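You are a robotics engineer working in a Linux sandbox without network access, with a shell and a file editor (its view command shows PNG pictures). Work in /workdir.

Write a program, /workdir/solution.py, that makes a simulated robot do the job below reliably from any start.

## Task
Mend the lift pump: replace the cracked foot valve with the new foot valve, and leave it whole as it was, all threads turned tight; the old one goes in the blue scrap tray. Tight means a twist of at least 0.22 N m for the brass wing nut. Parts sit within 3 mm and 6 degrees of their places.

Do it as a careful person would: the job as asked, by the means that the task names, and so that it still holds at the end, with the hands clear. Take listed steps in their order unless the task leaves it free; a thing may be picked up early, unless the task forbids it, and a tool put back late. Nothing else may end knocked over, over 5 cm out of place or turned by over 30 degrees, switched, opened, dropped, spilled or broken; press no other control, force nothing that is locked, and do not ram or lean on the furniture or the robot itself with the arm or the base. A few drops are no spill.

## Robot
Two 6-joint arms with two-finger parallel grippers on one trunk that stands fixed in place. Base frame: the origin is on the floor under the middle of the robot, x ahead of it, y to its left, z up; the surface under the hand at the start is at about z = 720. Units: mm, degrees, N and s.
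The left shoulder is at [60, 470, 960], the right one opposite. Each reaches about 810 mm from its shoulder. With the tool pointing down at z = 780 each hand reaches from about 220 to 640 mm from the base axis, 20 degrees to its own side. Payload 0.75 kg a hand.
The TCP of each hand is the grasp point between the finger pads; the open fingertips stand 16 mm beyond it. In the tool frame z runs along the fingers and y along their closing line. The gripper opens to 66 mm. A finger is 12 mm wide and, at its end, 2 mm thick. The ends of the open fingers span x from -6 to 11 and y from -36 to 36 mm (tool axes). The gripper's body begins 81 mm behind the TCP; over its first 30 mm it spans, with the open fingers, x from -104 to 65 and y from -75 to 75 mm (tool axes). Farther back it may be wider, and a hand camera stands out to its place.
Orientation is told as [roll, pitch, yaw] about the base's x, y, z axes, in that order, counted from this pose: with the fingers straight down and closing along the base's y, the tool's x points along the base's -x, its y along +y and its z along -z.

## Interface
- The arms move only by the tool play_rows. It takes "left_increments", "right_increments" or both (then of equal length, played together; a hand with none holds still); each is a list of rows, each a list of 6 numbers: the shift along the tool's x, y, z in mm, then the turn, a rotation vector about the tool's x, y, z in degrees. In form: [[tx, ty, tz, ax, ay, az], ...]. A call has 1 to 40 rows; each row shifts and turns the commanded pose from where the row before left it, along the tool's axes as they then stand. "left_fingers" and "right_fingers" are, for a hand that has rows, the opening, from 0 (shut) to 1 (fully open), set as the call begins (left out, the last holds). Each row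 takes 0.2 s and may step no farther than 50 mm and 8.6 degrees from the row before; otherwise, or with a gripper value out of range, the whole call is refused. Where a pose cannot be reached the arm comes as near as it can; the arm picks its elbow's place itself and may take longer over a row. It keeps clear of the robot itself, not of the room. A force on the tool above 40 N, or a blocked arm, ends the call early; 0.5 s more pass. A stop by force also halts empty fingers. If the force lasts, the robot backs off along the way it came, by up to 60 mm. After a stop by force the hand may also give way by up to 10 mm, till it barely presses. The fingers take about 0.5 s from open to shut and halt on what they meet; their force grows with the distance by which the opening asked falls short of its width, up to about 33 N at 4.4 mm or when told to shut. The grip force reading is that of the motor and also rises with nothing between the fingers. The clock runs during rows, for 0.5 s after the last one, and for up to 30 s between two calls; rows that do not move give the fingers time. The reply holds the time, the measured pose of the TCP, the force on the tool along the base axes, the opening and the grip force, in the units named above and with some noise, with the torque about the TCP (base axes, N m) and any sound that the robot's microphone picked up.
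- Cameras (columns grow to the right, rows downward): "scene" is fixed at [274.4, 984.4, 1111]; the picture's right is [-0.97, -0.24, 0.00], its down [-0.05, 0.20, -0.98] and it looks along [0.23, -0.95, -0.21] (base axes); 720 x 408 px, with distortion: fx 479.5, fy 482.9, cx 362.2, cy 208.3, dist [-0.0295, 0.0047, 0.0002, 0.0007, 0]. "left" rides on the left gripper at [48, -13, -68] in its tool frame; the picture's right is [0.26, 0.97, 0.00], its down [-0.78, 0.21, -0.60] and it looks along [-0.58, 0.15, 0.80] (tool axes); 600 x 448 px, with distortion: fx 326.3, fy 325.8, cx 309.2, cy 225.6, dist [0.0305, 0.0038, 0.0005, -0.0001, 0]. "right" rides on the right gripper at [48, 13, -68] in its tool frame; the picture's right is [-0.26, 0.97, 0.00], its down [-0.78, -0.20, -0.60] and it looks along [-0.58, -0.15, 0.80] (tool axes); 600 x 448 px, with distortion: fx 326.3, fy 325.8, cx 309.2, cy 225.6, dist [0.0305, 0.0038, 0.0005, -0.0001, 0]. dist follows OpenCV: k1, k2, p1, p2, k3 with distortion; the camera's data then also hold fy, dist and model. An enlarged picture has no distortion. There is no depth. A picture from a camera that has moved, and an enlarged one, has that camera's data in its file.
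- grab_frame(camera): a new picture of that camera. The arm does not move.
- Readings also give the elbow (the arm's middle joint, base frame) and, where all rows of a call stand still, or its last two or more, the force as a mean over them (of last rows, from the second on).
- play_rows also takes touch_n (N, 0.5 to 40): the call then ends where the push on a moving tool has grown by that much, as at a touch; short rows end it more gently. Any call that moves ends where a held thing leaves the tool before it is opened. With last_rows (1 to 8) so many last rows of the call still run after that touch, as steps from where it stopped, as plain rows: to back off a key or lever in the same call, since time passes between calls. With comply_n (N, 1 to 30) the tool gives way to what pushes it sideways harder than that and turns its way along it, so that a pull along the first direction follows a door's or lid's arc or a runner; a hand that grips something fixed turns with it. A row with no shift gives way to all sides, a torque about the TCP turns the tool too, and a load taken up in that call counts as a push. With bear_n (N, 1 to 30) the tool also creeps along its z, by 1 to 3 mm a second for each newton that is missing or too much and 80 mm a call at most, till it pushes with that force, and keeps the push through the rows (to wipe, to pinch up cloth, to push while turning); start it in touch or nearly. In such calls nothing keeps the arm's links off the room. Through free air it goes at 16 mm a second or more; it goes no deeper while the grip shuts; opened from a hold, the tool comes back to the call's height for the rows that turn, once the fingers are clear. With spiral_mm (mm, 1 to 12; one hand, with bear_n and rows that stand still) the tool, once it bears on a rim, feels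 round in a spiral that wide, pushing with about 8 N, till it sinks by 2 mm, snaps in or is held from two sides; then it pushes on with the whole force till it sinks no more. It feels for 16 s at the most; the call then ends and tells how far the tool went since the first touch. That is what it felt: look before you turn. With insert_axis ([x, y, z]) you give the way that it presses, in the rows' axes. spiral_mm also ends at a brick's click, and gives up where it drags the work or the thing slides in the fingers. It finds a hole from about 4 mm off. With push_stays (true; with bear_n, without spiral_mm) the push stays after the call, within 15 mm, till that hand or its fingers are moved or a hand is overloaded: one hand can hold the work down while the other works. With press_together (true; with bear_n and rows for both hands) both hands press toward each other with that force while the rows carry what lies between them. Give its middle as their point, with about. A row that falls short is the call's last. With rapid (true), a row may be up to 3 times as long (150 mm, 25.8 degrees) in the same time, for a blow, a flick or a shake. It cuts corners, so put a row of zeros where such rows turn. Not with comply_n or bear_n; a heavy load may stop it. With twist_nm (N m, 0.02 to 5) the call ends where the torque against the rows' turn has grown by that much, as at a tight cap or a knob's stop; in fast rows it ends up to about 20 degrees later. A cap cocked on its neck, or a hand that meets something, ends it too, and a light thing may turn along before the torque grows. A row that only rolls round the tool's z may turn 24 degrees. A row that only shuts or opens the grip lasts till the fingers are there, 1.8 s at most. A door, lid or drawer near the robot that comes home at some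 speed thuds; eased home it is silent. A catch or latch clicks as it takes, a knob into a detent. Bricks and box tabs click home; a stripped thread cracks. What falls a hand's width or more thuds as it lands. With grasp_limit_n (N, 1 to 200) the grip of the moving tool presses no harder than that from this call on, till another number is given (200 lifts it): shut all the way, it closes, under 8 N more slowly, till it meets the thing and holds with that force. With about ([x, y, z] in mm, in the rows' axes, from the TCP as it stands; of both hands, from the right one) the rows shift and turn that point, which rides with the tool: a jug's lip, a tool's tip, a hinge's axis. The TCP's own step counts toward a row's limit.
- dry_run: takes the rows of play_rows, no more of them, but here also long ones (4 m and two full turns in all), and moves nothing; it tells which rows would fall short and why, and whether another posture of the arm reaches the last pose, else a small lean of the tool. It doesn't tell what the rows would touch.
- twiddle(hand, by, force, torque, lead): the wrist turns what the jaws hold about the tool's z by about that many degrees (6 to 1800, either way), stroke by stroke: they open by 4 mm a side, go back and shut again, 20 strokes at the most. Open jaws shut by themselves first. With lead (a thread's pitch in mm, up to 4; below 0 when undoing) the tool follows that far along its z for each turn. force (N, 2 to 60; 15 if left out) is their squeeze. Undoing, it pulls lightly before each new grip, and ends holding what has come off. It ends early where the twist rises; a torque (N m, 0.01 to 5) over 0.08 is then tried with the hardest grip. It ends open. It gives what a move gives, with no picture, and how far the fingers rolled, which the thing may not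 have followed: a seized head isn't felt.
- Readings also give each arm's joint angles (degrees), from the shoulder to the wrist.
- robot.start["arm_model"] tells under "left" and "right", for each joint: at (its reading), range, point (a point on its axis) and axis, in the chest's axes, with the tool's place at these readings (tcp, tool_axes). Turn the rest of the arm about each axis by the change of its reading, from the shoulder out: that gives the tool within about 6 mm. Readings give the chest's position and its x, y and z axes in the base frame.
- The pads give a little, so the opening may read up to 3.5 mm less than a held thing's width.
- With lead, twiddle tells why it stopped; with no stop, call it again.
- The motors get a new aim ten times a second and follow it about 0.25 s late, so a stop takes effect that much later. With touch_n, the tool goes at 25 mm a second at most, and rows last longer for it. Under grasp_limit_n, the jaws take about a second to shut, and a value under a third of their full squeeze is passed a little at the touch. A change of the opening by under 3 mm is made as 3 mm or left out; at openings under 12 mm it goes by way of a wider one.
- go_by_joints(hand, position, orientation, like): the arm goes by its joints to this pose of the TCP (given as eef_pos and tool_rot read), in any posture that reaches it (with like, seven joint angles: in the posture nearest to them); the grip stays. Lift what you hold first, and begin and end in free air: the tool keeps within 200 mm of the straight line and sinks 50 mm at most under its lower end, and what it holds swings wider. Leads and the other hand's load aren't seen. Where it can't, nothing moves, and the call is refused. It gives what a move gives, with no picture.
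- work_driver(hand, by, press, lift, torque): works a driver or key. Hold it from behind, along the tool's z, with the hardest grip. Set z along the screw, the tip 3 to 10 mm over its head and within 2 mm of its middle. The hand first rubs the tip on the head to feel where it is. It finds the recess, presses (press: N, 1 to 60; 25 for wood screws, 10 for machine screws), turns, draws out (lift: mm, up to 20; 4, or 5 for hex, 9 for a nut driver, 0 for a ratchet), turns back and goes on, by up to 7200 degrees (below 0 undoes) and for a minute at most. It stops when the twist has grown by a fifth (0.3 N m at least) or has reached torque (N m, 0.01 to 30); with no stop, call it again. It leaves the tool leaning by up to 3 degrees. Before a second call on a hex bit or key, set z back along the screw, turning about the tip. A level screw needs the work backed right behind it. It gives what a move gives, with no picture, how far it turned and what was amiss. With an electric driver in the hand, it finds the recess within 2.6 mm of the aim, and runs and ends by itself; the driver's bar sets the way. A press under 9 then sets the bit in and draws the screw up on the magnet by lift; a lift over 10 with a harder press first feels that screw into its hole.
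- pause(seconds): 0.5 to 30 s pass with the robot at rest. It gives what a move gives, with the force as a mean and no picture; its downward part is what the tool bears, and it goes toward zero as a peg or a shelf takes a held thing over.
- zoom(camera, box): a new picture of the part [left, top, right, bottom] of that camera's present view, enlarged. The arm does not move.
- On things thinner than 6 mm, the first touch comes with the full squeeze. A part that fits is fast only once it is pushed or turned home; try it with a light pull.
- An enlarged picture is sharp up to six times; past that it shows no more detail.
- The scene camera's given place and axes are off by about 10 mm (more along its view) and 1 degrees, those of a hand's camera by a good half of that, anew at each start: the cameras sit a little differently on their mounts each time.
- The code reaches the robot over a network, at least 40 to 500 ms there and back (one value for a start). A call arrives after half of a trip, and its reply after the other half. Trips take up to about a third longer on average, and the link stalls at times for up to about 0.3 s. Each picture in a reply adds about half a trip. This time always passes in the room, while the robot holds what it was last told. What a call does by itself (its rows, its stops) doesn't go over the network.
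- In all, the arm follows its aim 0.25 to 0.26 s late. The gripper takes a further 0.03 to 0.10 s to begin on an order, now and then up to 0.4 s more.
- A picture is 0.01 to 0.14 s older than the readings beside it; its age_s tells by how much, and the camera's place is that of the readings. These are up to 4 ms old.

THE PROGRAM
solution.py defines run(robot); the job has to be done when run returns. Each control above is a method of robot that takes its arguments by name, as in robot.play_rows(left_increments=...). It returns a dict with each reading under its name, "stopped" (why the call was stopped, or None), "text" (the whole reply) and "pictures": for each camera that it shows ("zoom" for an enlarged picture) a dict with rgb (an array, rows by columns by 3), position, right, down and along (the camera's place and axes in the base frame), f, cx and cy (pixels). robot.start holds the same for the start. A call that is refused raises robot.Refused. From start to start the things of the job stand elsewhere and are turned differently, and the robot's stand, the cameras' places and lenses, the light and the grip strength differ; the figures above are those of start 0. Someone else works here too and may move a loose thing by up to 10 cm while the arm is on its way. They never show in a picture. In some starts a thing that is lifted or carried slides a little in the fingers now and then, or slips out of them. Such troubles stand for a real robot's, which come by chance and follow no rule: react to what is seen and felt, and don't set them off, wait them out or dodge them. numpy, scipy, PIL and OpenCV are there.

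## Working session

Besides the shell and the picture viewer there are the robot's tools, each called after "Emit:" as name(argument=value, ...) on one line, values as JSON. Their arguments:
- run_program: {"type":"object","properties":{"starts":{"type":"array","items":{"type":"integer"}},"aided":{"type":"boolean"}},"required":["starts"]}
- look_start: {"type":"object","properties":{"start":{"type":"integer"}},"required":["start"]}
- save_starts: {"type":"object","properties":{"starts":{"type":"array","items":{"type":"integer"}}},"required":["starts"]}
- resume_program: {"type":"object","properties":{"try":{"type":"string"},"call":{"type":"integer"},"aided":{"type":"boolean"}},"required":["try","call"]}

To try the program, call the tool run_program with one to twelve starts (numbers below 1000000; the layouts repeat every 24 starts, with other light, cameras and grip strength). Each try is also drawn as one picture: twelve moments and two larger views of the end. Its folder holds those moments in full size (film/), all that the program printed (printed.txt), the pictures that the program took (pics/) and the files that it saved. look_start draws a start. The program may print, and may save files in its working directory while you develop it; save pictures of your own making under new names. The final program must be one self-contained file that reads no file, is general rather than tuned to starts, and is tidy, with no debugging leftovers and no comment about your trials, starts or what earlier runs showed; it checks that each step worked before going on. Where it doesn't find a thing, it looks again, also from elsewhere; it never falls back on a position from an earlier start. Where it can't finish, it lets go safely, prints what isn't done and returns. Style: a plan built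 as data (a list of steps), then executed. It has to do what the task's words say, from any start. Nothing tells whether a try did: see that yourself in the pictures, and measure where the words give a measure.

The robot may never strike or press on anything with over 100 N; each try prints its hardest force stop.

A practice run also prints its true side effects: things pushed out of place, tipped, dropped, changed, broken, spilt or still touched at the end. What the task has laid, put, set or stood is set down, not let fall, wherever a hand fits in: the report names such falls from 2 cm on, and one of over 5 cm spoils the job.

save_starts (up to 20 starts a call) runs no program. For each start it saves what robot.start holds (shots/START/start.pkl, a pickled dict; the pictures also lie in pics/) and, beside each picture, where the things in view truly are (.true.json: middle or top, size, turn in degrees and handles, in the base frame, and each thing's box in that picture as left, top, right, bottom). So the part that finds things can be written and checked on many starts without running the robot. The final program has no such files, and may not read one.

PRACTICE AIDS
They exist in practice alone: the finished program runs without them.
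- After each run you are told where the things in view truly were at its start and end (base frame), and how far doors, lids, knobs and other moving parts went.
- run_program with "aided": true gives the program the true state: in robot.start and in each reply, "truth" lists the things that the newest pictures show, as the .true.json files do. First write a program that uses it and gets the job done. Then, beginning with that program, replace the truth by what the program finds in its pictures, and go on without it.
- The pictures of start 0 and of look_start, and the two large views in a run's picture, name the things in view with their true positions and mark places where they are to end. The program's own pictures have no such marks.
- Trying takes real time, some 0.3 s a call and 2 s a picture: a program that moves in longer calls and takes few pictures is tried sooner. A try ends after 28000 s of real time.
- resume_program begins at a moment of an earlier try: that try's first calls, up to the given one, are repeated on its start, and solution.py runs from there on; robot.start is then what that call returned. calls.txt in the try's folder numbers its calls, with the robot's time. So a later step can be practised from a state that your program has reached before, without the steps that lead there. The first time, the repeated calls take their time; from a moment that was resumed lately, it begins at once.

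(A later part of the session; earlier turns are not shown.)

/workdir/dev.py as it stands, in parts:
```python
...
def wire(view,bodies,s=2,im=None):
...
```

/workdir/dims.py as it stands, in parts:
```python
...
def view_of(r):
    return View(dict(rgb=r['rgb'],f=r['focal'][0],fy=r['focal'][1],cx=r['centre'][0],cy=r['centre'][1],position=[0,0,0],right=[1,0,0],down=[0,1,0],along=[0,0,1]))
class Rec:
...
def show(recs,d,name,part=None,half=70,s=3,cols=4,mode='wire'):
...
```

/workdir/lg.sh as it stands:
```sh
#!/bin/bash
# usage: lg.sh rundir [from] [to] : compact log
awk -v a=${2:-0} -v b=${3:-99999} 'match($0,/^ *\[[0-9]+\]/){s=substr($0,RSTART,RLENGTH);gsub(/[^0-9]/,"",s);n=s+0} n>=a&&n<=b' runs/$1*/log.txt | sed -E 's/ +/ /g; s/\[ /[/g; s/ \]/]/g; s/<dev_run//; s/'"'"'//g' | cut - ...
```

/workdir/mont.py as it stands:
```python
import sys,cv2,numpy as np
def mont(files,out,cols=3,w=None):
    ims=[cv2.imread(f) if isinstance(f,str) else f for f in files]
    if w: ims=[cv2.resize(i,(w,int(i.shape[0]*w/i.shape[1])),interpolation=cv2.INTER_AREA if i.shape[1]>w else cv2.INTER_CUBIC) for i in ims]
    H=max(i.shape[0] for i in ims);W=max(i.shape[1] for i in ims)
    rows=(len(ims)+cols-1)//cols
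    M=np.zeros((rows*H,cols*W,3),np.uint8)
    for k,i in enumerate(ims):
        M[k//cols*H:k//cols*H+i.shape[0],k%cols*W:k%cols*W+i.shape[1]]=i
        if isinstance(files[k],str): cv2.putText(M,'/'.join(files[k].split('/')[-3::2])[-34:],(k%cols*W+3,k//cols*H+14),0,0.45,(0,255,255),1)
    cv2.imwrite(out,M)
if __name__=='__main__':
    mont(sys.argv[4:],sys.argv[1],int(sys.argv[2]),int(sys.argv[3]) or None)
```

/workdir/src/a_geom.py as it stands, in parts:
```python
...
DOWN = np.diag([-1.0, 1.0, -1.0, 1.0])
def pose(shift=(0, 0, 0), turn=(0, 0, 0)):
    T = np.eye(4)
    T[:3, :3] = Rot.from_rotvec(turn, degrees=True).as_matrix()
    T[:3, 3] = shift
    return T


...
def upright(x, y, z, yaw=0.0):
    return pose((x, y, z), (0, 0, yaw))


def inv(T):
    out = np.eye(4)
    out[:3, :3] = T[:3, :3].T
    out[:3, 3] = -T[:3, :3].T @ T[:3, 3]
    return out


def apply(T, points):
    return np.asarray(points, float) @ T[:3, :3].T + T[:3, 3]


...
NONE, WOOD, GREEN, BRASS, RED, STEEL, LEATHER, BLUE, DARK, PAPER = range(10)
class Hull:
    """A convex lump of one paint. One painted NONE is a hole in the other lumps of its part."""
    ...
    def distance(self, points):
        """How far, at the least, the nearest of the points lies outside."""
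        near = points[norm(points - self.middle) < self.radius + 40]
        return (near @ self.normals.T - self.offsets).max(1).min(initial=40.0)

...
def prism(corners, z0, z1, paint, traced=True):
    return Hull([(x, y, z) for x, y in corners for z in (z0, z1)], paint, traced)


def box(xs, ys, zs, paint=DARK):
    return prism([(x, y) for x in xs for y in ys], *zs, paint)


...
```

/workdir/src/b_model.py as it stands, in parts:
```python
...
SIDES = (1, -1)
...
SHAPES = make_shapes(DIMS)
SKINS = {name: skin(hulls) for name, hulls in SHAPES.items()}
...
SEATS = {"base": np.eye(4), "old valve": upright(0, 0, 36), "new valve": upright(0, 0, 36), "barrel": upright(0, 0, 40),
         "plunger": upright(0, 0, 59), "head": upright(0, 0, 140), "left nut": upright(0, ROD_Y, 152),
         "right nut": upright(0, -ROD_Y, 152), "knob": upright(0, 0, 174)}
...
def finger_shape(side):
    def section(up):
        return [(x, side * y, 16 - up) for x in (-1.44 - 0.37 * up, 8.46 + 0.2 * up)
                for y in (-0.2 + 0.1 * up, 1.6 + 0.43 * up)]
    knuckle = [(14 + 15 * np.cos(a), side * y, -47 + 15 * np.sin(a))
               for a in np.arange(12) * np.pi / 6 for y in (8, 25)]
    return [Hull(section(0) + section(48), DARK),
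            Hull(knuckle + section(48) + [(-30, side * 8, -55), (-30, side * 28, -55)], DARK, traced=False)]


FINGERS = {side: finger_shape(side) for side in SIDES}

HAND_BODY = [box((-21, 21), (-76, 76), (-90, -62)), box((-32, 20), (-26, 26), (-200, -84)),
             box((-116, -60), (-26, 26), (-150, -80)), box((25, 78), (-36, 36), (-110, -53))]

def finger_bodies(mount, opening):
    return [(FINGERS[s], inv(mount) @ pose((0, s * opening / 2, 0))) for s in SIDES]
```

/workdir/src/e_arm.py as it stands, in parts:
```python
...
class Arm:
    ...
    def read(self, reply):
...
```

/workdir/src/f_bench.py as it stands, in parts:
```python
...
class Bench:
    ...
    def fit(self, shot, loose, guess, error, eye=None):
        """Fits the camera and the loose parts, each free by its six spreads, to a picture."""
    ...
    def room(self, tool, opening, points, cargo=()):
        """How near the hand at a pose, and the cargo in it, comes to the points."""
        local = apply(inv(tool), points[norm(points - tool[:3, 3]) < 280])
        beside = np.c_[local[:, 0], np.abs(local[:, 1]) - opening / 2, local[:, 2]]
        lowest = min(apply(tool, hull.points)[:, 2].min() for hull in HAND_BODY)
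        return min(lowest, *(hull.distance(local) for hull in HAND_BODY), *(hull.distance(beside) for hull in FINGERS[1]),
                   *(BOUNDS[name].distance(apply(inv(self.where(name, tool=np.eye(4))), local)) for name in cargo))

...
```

Emit:
resume_program(try="017_start0", call=306, aided=true)

```text
start 0: the program ran to its end; ended at 557 s after 19 calls; force stops 0; side effects: none; picture: runs/018_start0/film.png
truly, at the start (base frame, mm): new foot valve middle [396.0, 290.0, 732.0], turned -60.0 degrees; pump barrel middle [532.0, 280.0, 810.0], turned -90.0 degrees; pump plunger middle [555.0, 280.0, 844.0], turned -90.0 degrees; pump head middle [555.0, 280.0, 872.0], turned -90.0 degrees; brass wing nut middle [555.0, 332.0, 884.0], turned -90.0 degrees; brass wing nut middle [555.0, 228.0, 884.0], turned -90.0 degrees; red pump knob middle [555.0, 280.0, 913.0], turned -90.0 degrees; brass bush middle [375.0, -546.0, 731.0], turned -90.0 degrees; brass bush middle [445.0, -540.0, 731.0], turned -90.0 degrees; pale roller middle [570.0, -547.0, 793.0], turned -90.0 degrees; brass bush middle [375.0, -614.0, 731.0], turned -90.0 degrees; brass bush middle [445.0, -608.0, 731.0], turned -90.0 degrees; pale roller middle [570.0, -625.0, 793.0], turned -90.0 degrees; brass bush middle [445.0, -676.0, 731.0], turned -90.0 degrees; brass bush middle [375.0, -682.0, 731.0], turned -90.0 degrees; roller holder middle [570.0, -625.0, 734.0], turned -90.0 degrees
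truly, at the end (base frame, mm): new foot valve middle [396.0, 290.0, 732.0], turned -60.0 degrees; pump barrel middle [354.0, 524.0, 770.0], turned -61.0 degrees; pump plunger middle [374.0, 536.0, 805.0], turned -61.0 degrees; pump head middle [374.0, 536.0, 832.0], turned -59.0 degrees; brass wing nut middle [517.0, 456.0, 733.0], turned 60.0 degrees; brass wing nut middle [421.0, 166.0, 733.0], turned 32.0 degrees; cracked foot valve middle [555.0, 280.0, 768.0], turned -90.0 degrees; leaflet middle [775.0, 307.0, 853.0], turned -95.0 degrees; brass bush middle [375.0, -546.0, 731.0], turned -90.0 degrees; brass bush middle [445.0, -540.0, 731.0], turned -90.0 degrees; pale roller middle [570.0, -547.0, 793.0], turned -90.0 degrees; brass bush middle [375.0, -614.0, 731.0], turned -90.0 degrees; brass bush middle [445.0, -608.0, 731.0], turned -90.0 degrees; pale roller middle [570.0, -625.0, 793.0], turned -90.0 degrees; brass bush middle [445.0, -676.0, 731.0], turned -90.0 degrees; brass bush middle [375.0, -682.0, 731.0], turned -90.0 degrees
```

```bash
cd /workdir && W=300 ./lg.sh 018 | grep -v truth; cat > t10.py <<'E'
from dims import *
ims=[]
for f in sorted(glob.glob('runs/018_start0/hand*.pkl')):
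    r=pickle.load(open(f,'rb'));v=view_of(r);T=r['C']@r['tool']
    B=[([Hull(h.points,RED)],T) for h in HAND_BODY]+[([Hull(h.points,RED) for h in FINGERS[s]],T@pose((0,s*r['opening']/2,0))) for s in SIDES]+[(SHAPES['base'],r['C'])]
    im=cv2.resize((255*(v.rgb[...,::-1]/255.)**.5).astype(np.uint8),None,fx=1.6,fy=1.6,interpolation=cv2.INTER_CUBIC)
    ims.append(wire(v,B,1.6,im)[:,250:900])
ims.append(ims[0]*0)
cv2.imwrite('v/m.png',np.vstack([np.hstack(ims[:3]),np.hstack(ims[3:])]))
E
python t10.py;python mont.py v/d1.png 4 450 runs/018_start0/f0*.jpg
```

```text
0 {0: -12, 15: -12, 30: -5, 45: -3, 60: -14, 75: -26, 90: -26, 105: -25, 120: -13, 135: -3, 150: -5, 165: -12, 180: -12, 195: -12, 210: -4, 225: -3, 240: -14, 255: -26, 270: -26, 285: -25, 300: -14, 315: -3, 330: -5, 345: -12}
-12 {0: -9, 15: -14, 30: -13, 45: -5, 60: -10, 75: -15, 90: -16, 105: -15, 120: -10, 135: -5, 150: -13, 165: -14, 180: -9, 195: -14, 210: -13, 225: -5, 240: -10, 255: -15, 270: -16, 285: -15, 300: -10, 315: -6, 330: -13, 345: -14}
-24 {0: 1, 15: -5, 30: -13, 45: -14, 60: -14, 75: -16, 90: -19, 105: -16, 120: -14, 135: -14, 150: -13, 165: -5, 180: 1, 195: -4, 210: -13, 225: -14, 240: -14, 255: -17, 270: -19, 285: -16, 300: -14, 315: -14, 330: -13, 345: -5}
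12 {0: -7, 15: -14, 30: -13, 45: -11, 60: -11, 75: -12, 90: -11, 105: -13, 120: -13, 135: -11, 150: -13, 165: -14, 180: -4, 195: -14, 210: -13, 225: -11, 240: -13, 255: -13, 270: -12, 285: -13, 300: -13, 315: -11, 330: -13, 345: -14}
24 {0: -20, 15: -25, 30: -18, 45: -14, 60: -14, 75: -17, 90: -23, 105: -17, 120: -14, 135: -14, 150: -10, 165: -1, 180: 4, 195: -1, 210: -10, 225: -14, 240: -14, 255: -16, 270: -23, 285: -16, 300: -14, 315: -14, 330: -18, 345: -25}
[307] t=530 move<travel tips [-0.99 -0.59 174.19] yaw 15 q6 35 lean 0.7 lag [0.21 -0.12 0.26 0. -0.75 -0.21] F [-12 4 -2] Tz 0.08 w 38.1
[308] LOOK run [old valve, base] cam [-0.28 -0.3 0.22 -0.23 0.26 0.13] {old valve: (114, 92), base: (324, 280)} 0.1s
 old valve [-0.03 -0.32 35.99 -0.02] tilt [0.01 -0.02]
[310] t=534 move<travel tips [1.25 3.65 172.47] yaw 61 q6 80 lean 0.3 lag [0.03 -1.5 0.74 0.21 -0.47 0.19] F [15 -6 0] Tz -0.1 w 38.1
[311] LOOK run [old valve, base] cam [-0.3 0.17 -0.38 0.1 -0. -0.02] {old valve: (120, 102), base: (309, 249)} 0.1s
 old valve [0.11 -0.29 35.88 -0.03] tilt [0.04 -0.02]
[313] t=538 move<travel tips [3.11 0.35 178.28] yaw 105 q6 125 lean 0.5 lag [0.51 -1.53 0.72 0.11 -0.48 0.13] F [11 -3 0] Tz -0.1 w 38.1
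[314] LOOK run [old valve, base] cam [-0.54 -0.87 -0.26 -0.21 0.12 0.02] {old valve: (120, 103), base: (309, 264)} 0.1s
 old valve [0.37 -0.2 35.79 -0.06] tilt [0. -0.01]
[316] t=546 move<travel tips [0.02 2.55 171.12] yaw -75 q6 -55 lean 0.7 lag [0.51 -1.92 1.05 0.14 -0.91 -0.26] F [10 -4 -2] Tz 0.09 w 38.1
[317] LOOK run [old valve, base] cam [0.43 0.71 0.15 0.15 -0. 0.05] {old valve: (114, 79), base: (381, 294)} 0.1s
 old valve [0.25 -0.26 35.68 -0.07] tilt [-0.01 -0.02]
[319] t=550 move<travel tips [-0.75 1.39 172.79] yaw -30 q6 -10 lean 0.4 lag [0.44 -1.58 0.82 0.18 -0.87 0.31] F [-3 2 -4] Tz -0.08 w 38.1
[320] LOOK run [old valve, base] cam [0.38 0.12 0.64 0.03 -0.12 -0.04] {old valve: (116, 88), base: (318, 274)} 0.1s
 old valve [0.02 -0.16 35.63 -0.08] tilt [0.01 -0.04]
[322] t=554 move<travel tips [-68.01 -0.75 120.04] yaw 0 q6 23 lean 0.4 lag [0.43 -0.2 1.14 -0.03 -0.58 0.5] F [1 -1 3] Tz -0.03 w 38.1
[323] LOOK run [old valve, base] cam [-0.38 -0.41 0.04 -0. 0.07 0.1] {old valve: (67, 45), base: (439, 382)} 0.1s
 old valve [0.08 -0.16 35.61 -0.11] tilt [0.02 -0.06]
[324] t=557 move<travel tips [-69.39 21.04 150.23] yaw -30 q6 -9 lean 0.4 lag [-0.22 -1.4 0.79 0.34 -0.37 -0.59] F [11 -5 -1] Tz 0.08 w 38.1
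[325] LOOK run [old valve, base] cam [0.29 0.01 -0.07 0.04 -0.05 -0.07] {old valve: (67, 47), base: (448, 358)} 0.1s
 old valve [0.17 -0.25 35.63 -0.22] tilt [0.04 -0.08]
CKPT x call 325
```

View /workdir/v/m.png

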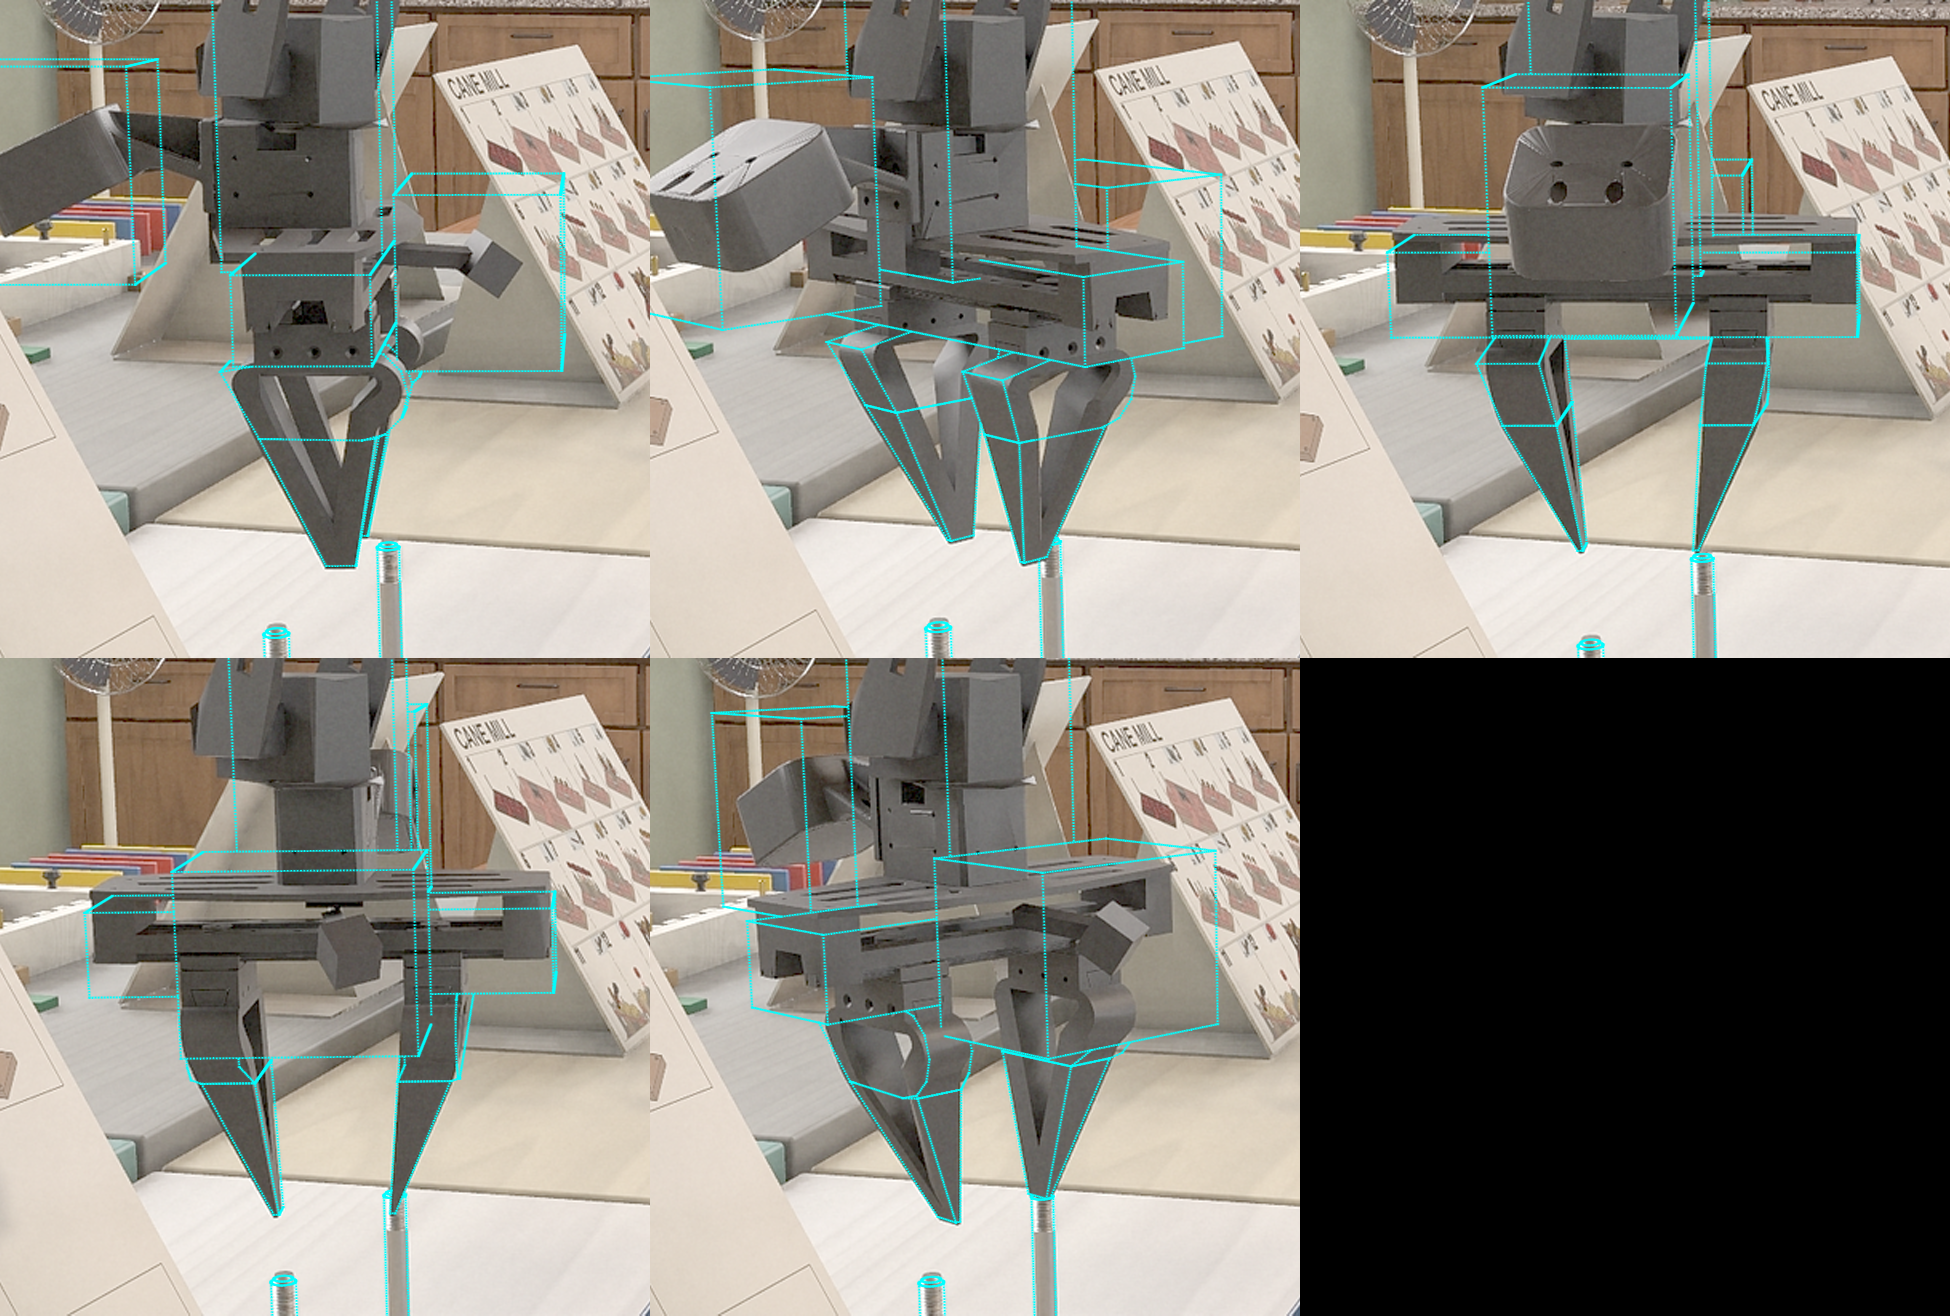

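View /workdir/v/d1.png

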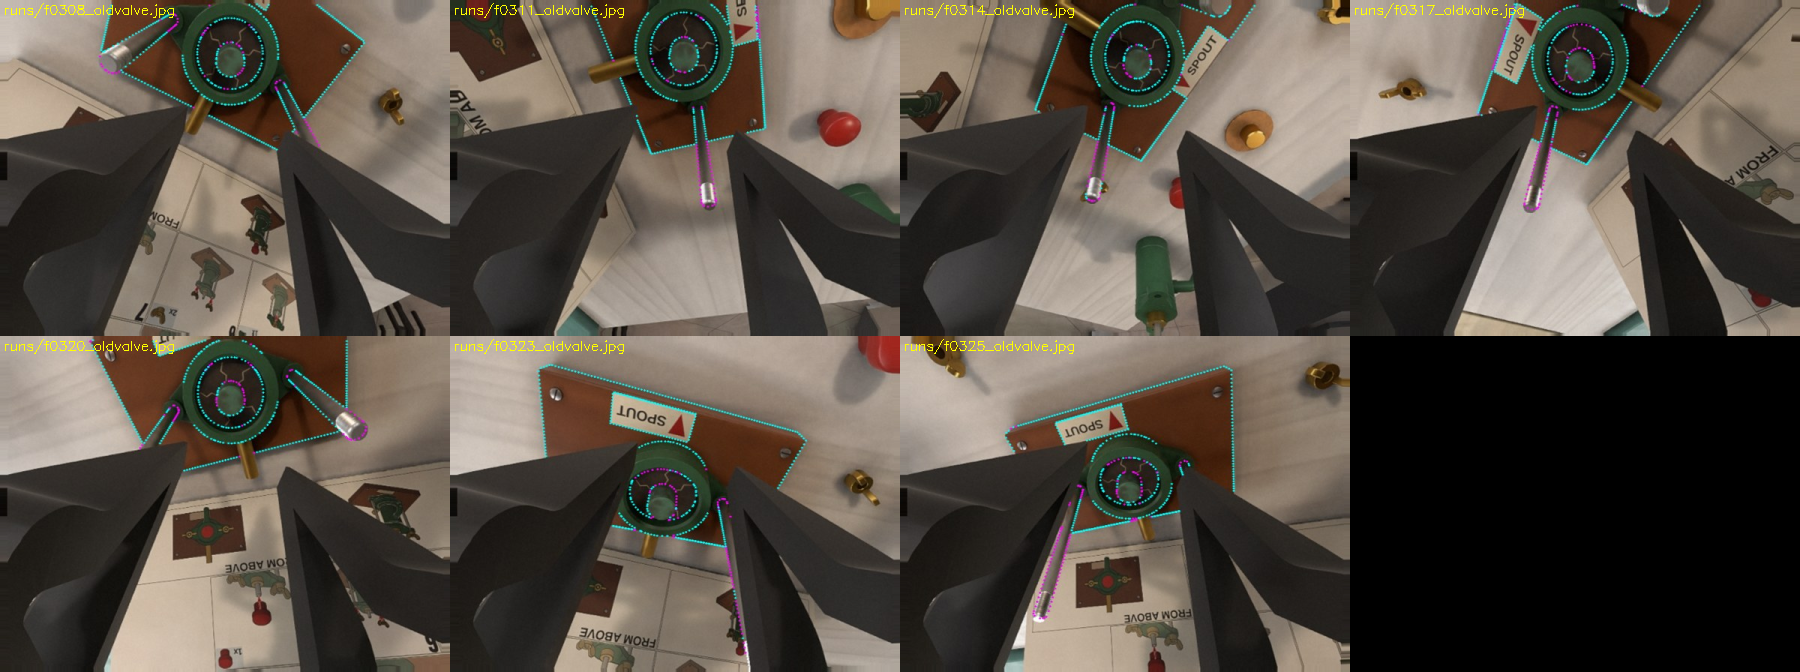

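```bash
cd /workdir && python - <<'E'
p='/workdir/src/b_model.py';s=open(p).read()
a=s.index('HAND_BODY = ');b=s.index('def finger_bodies')
s=s[:a].rstrip()+'''


def hand_shape(camera_side):
    """The hand behind its fingers: rail, motor, wrist, a bracket with its housing, and the camera on its stalk."""
    return [box((-19, 20), (-76, 76), (-98, -73)), box((-36, 18), (-19, 19), (-130, -86)), box((-40, 22), (-32, 32), (-200, -126)),
            Hull([(x, y, z) for x, z in ((-36, -86), (-72, -113), (-72, -135), (-36, -135)) for y in (-17, 17)], DARK),
            Hull([(x, y, z) for x, z in ((-68, -113), (-106, -94), (-122, -118), (-80, -138)) for y in (-25, 25)], DARK),
            box((20, 66), (3 * camera_side, 23 * camera_side), (-97, -74))]


HANDS = {"left": hand_shape(-1), "right": hand_shape(1)}


'''+s[b:]
s=s.replace('''(-30, side * 28, -55)], DARK, traced=False)]''','''(-30, side * 28, -55)], DARK, traced=False),
            box((-16, 21), (side * 8, side * 28), (-75, -58), traced=False)]''')
open(p,'w').write(s)
p='/workdir/src/a_geom.py';s=open(p).read()
s=s.replace('''def box(xs, ys, zs, paint=DARK):
    return prism([(x, y) for x in xs for y in ys], *zs, paint)''','''def box(xs, ys, zs, paint=DARK, traced=True):
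    return prism([(x, y) for x in xs for y in ys], *zs, paint, traced)''')
open(p,'w').write(s)
p='/workdir/src/f_bench.py';s=open(p).read()
s=s.replace('''        lowest = min(apply(tool, hull.points)[:, 2].min() for hull in HAND_BODY)
        return min(lowest, *(hull.distance(local) for hull in HAND_BODY), *(''','''        body = HANDS[self.arm.hand]
        lowest = min(apply(tool, hull.points)[:, 2].min() for hull in body)
        return min(lowest, *(hull.distance(local) for hull in body), *(''')
open(p,'w').write(s)
E
sed -i "s/for h in HAND_BODY/for h in HANDS['left']/" t10.py; python t10.py
cat > t11.py <<'E'
from dims import *
S=[.7,.7,.3,.3,.3,2]
recs=[Rec(f,{'old valve':S},{'old valve':SEATS['old valve']}) for f in sorted(glob.glob('runs/018_start0/rec*.pkl'))]
d=fit(recs,['fr','fz','seat_r','vr','vb','vz','rodz','rr','rch'])
show(recs[:8],d,'v/d1.png','old valve',half=75,s=3)
recs=[Rec(f'runs/017_start0/rec{n:04d}.pkl',{'plunger':S,'head':S,'barrel':S}) for n in (286,289,295,299,305)]
d=fit(recs,['pch','prod','gh','gz','gr','eh','er','hr','rodz','rr','rch'])
pts=SKINS['base']
for tips in (11,14):
  out={}
  for yaw in range(0,180,5):
    T=upright(0,0,36+tips,yaw)@DOWN@pose((-3,0,-16));l=apply(inv(T),pts);bs=np.c_[l[:,0],abs(l[:,1])-19,l[:,2]]
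    out[yaw]=(round(min(h.distance(l) for h in HANDS['left'])),round(min(h.distance(bs) for h in FINGERS[1])))
  print(tips,out)
E
python t11.py
```

```text
[6776, np.int64(5497)] fr=38.18(0.05), fz=48.56(0.17), seat_r=29.91(0.14), vr=27.61(0.07), vb=10.83(0.06), vz=1.55(0.41), rodz=162.02(0.40), rr=3.94(0.05), rch=-0.01(0.07)
[3911, np.int64(3288)] pch=1.47(0.67), prod=5.02(0.05), gh=5.68(0.05), gz=23.97(0.08), gr=12.83(0.03), eh=4.45(0.17), er=12.88(0.05), hr=28.78(0.03), rodz=162.74(0.64), rr=3.83(0.12), rch=-0.06(0.38)
11 {0: (-12, 1), 5: (-12, 1), 10: (-12, 0), 15: (-12, -1), 20: (-8, -2), 25: (-4, -3), 30: (0, -5), 35: (4, -4), 40: (8, -1), 45: (10, 0), 50: (6, 3), 55: (3, 4), 60: (-1, 6), 65: (-5, 8), 70: (-9, 9), 75: (-10, 11), 80: (-10, 12), 85: (-5, 12), 90: (-4, 13), 95: (-4, 12), 100: (-4, 12), 105: (-5, 11), 110: (-2, 9), 115: (1, 8), 120: (4, 6), 125: (7, 4), 130: (11, 3), 135: (11, 0), 140: (7, -1), 145: (4, -4), 150: (0, -5), 155: (-4, -3), 160: (-8, -1), 165: (-12, -1), 170: (-12, 0), 175: (-12, 1)}
14 {0: (-11, 1), 5: (-11, 1), 10: (-11, 0), 15: (-11, -1), 20: (-8, -2), 25: (-4, -3), 30: (0, -5), 35: (4, -4), 40: (8, -2), 45: (10, 1), 50: (6, 2), 55: (3, 5), 60: (-1, 6), 65: (-5, 7), 70: (-9, 9), 75: (-10, 11), 80: (-10, 13), 85: (-5, 13), 90: (-1, 14), 95: (-1, 13), 100: (-2, 13), 105: (-2, 11), 110: (-2, 9), 115: (2, 7), 120: (4, 6), 125: (7, 5), 130: (11, 2), 135: (11, 1), 140: (7, -2), 145: (4, -4), 150: (0, -4), 155: (-4, -3), 160: (-8, -1), 165: (-11, -1), 170: (-11, 0), 175: (-11, 1)}
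```

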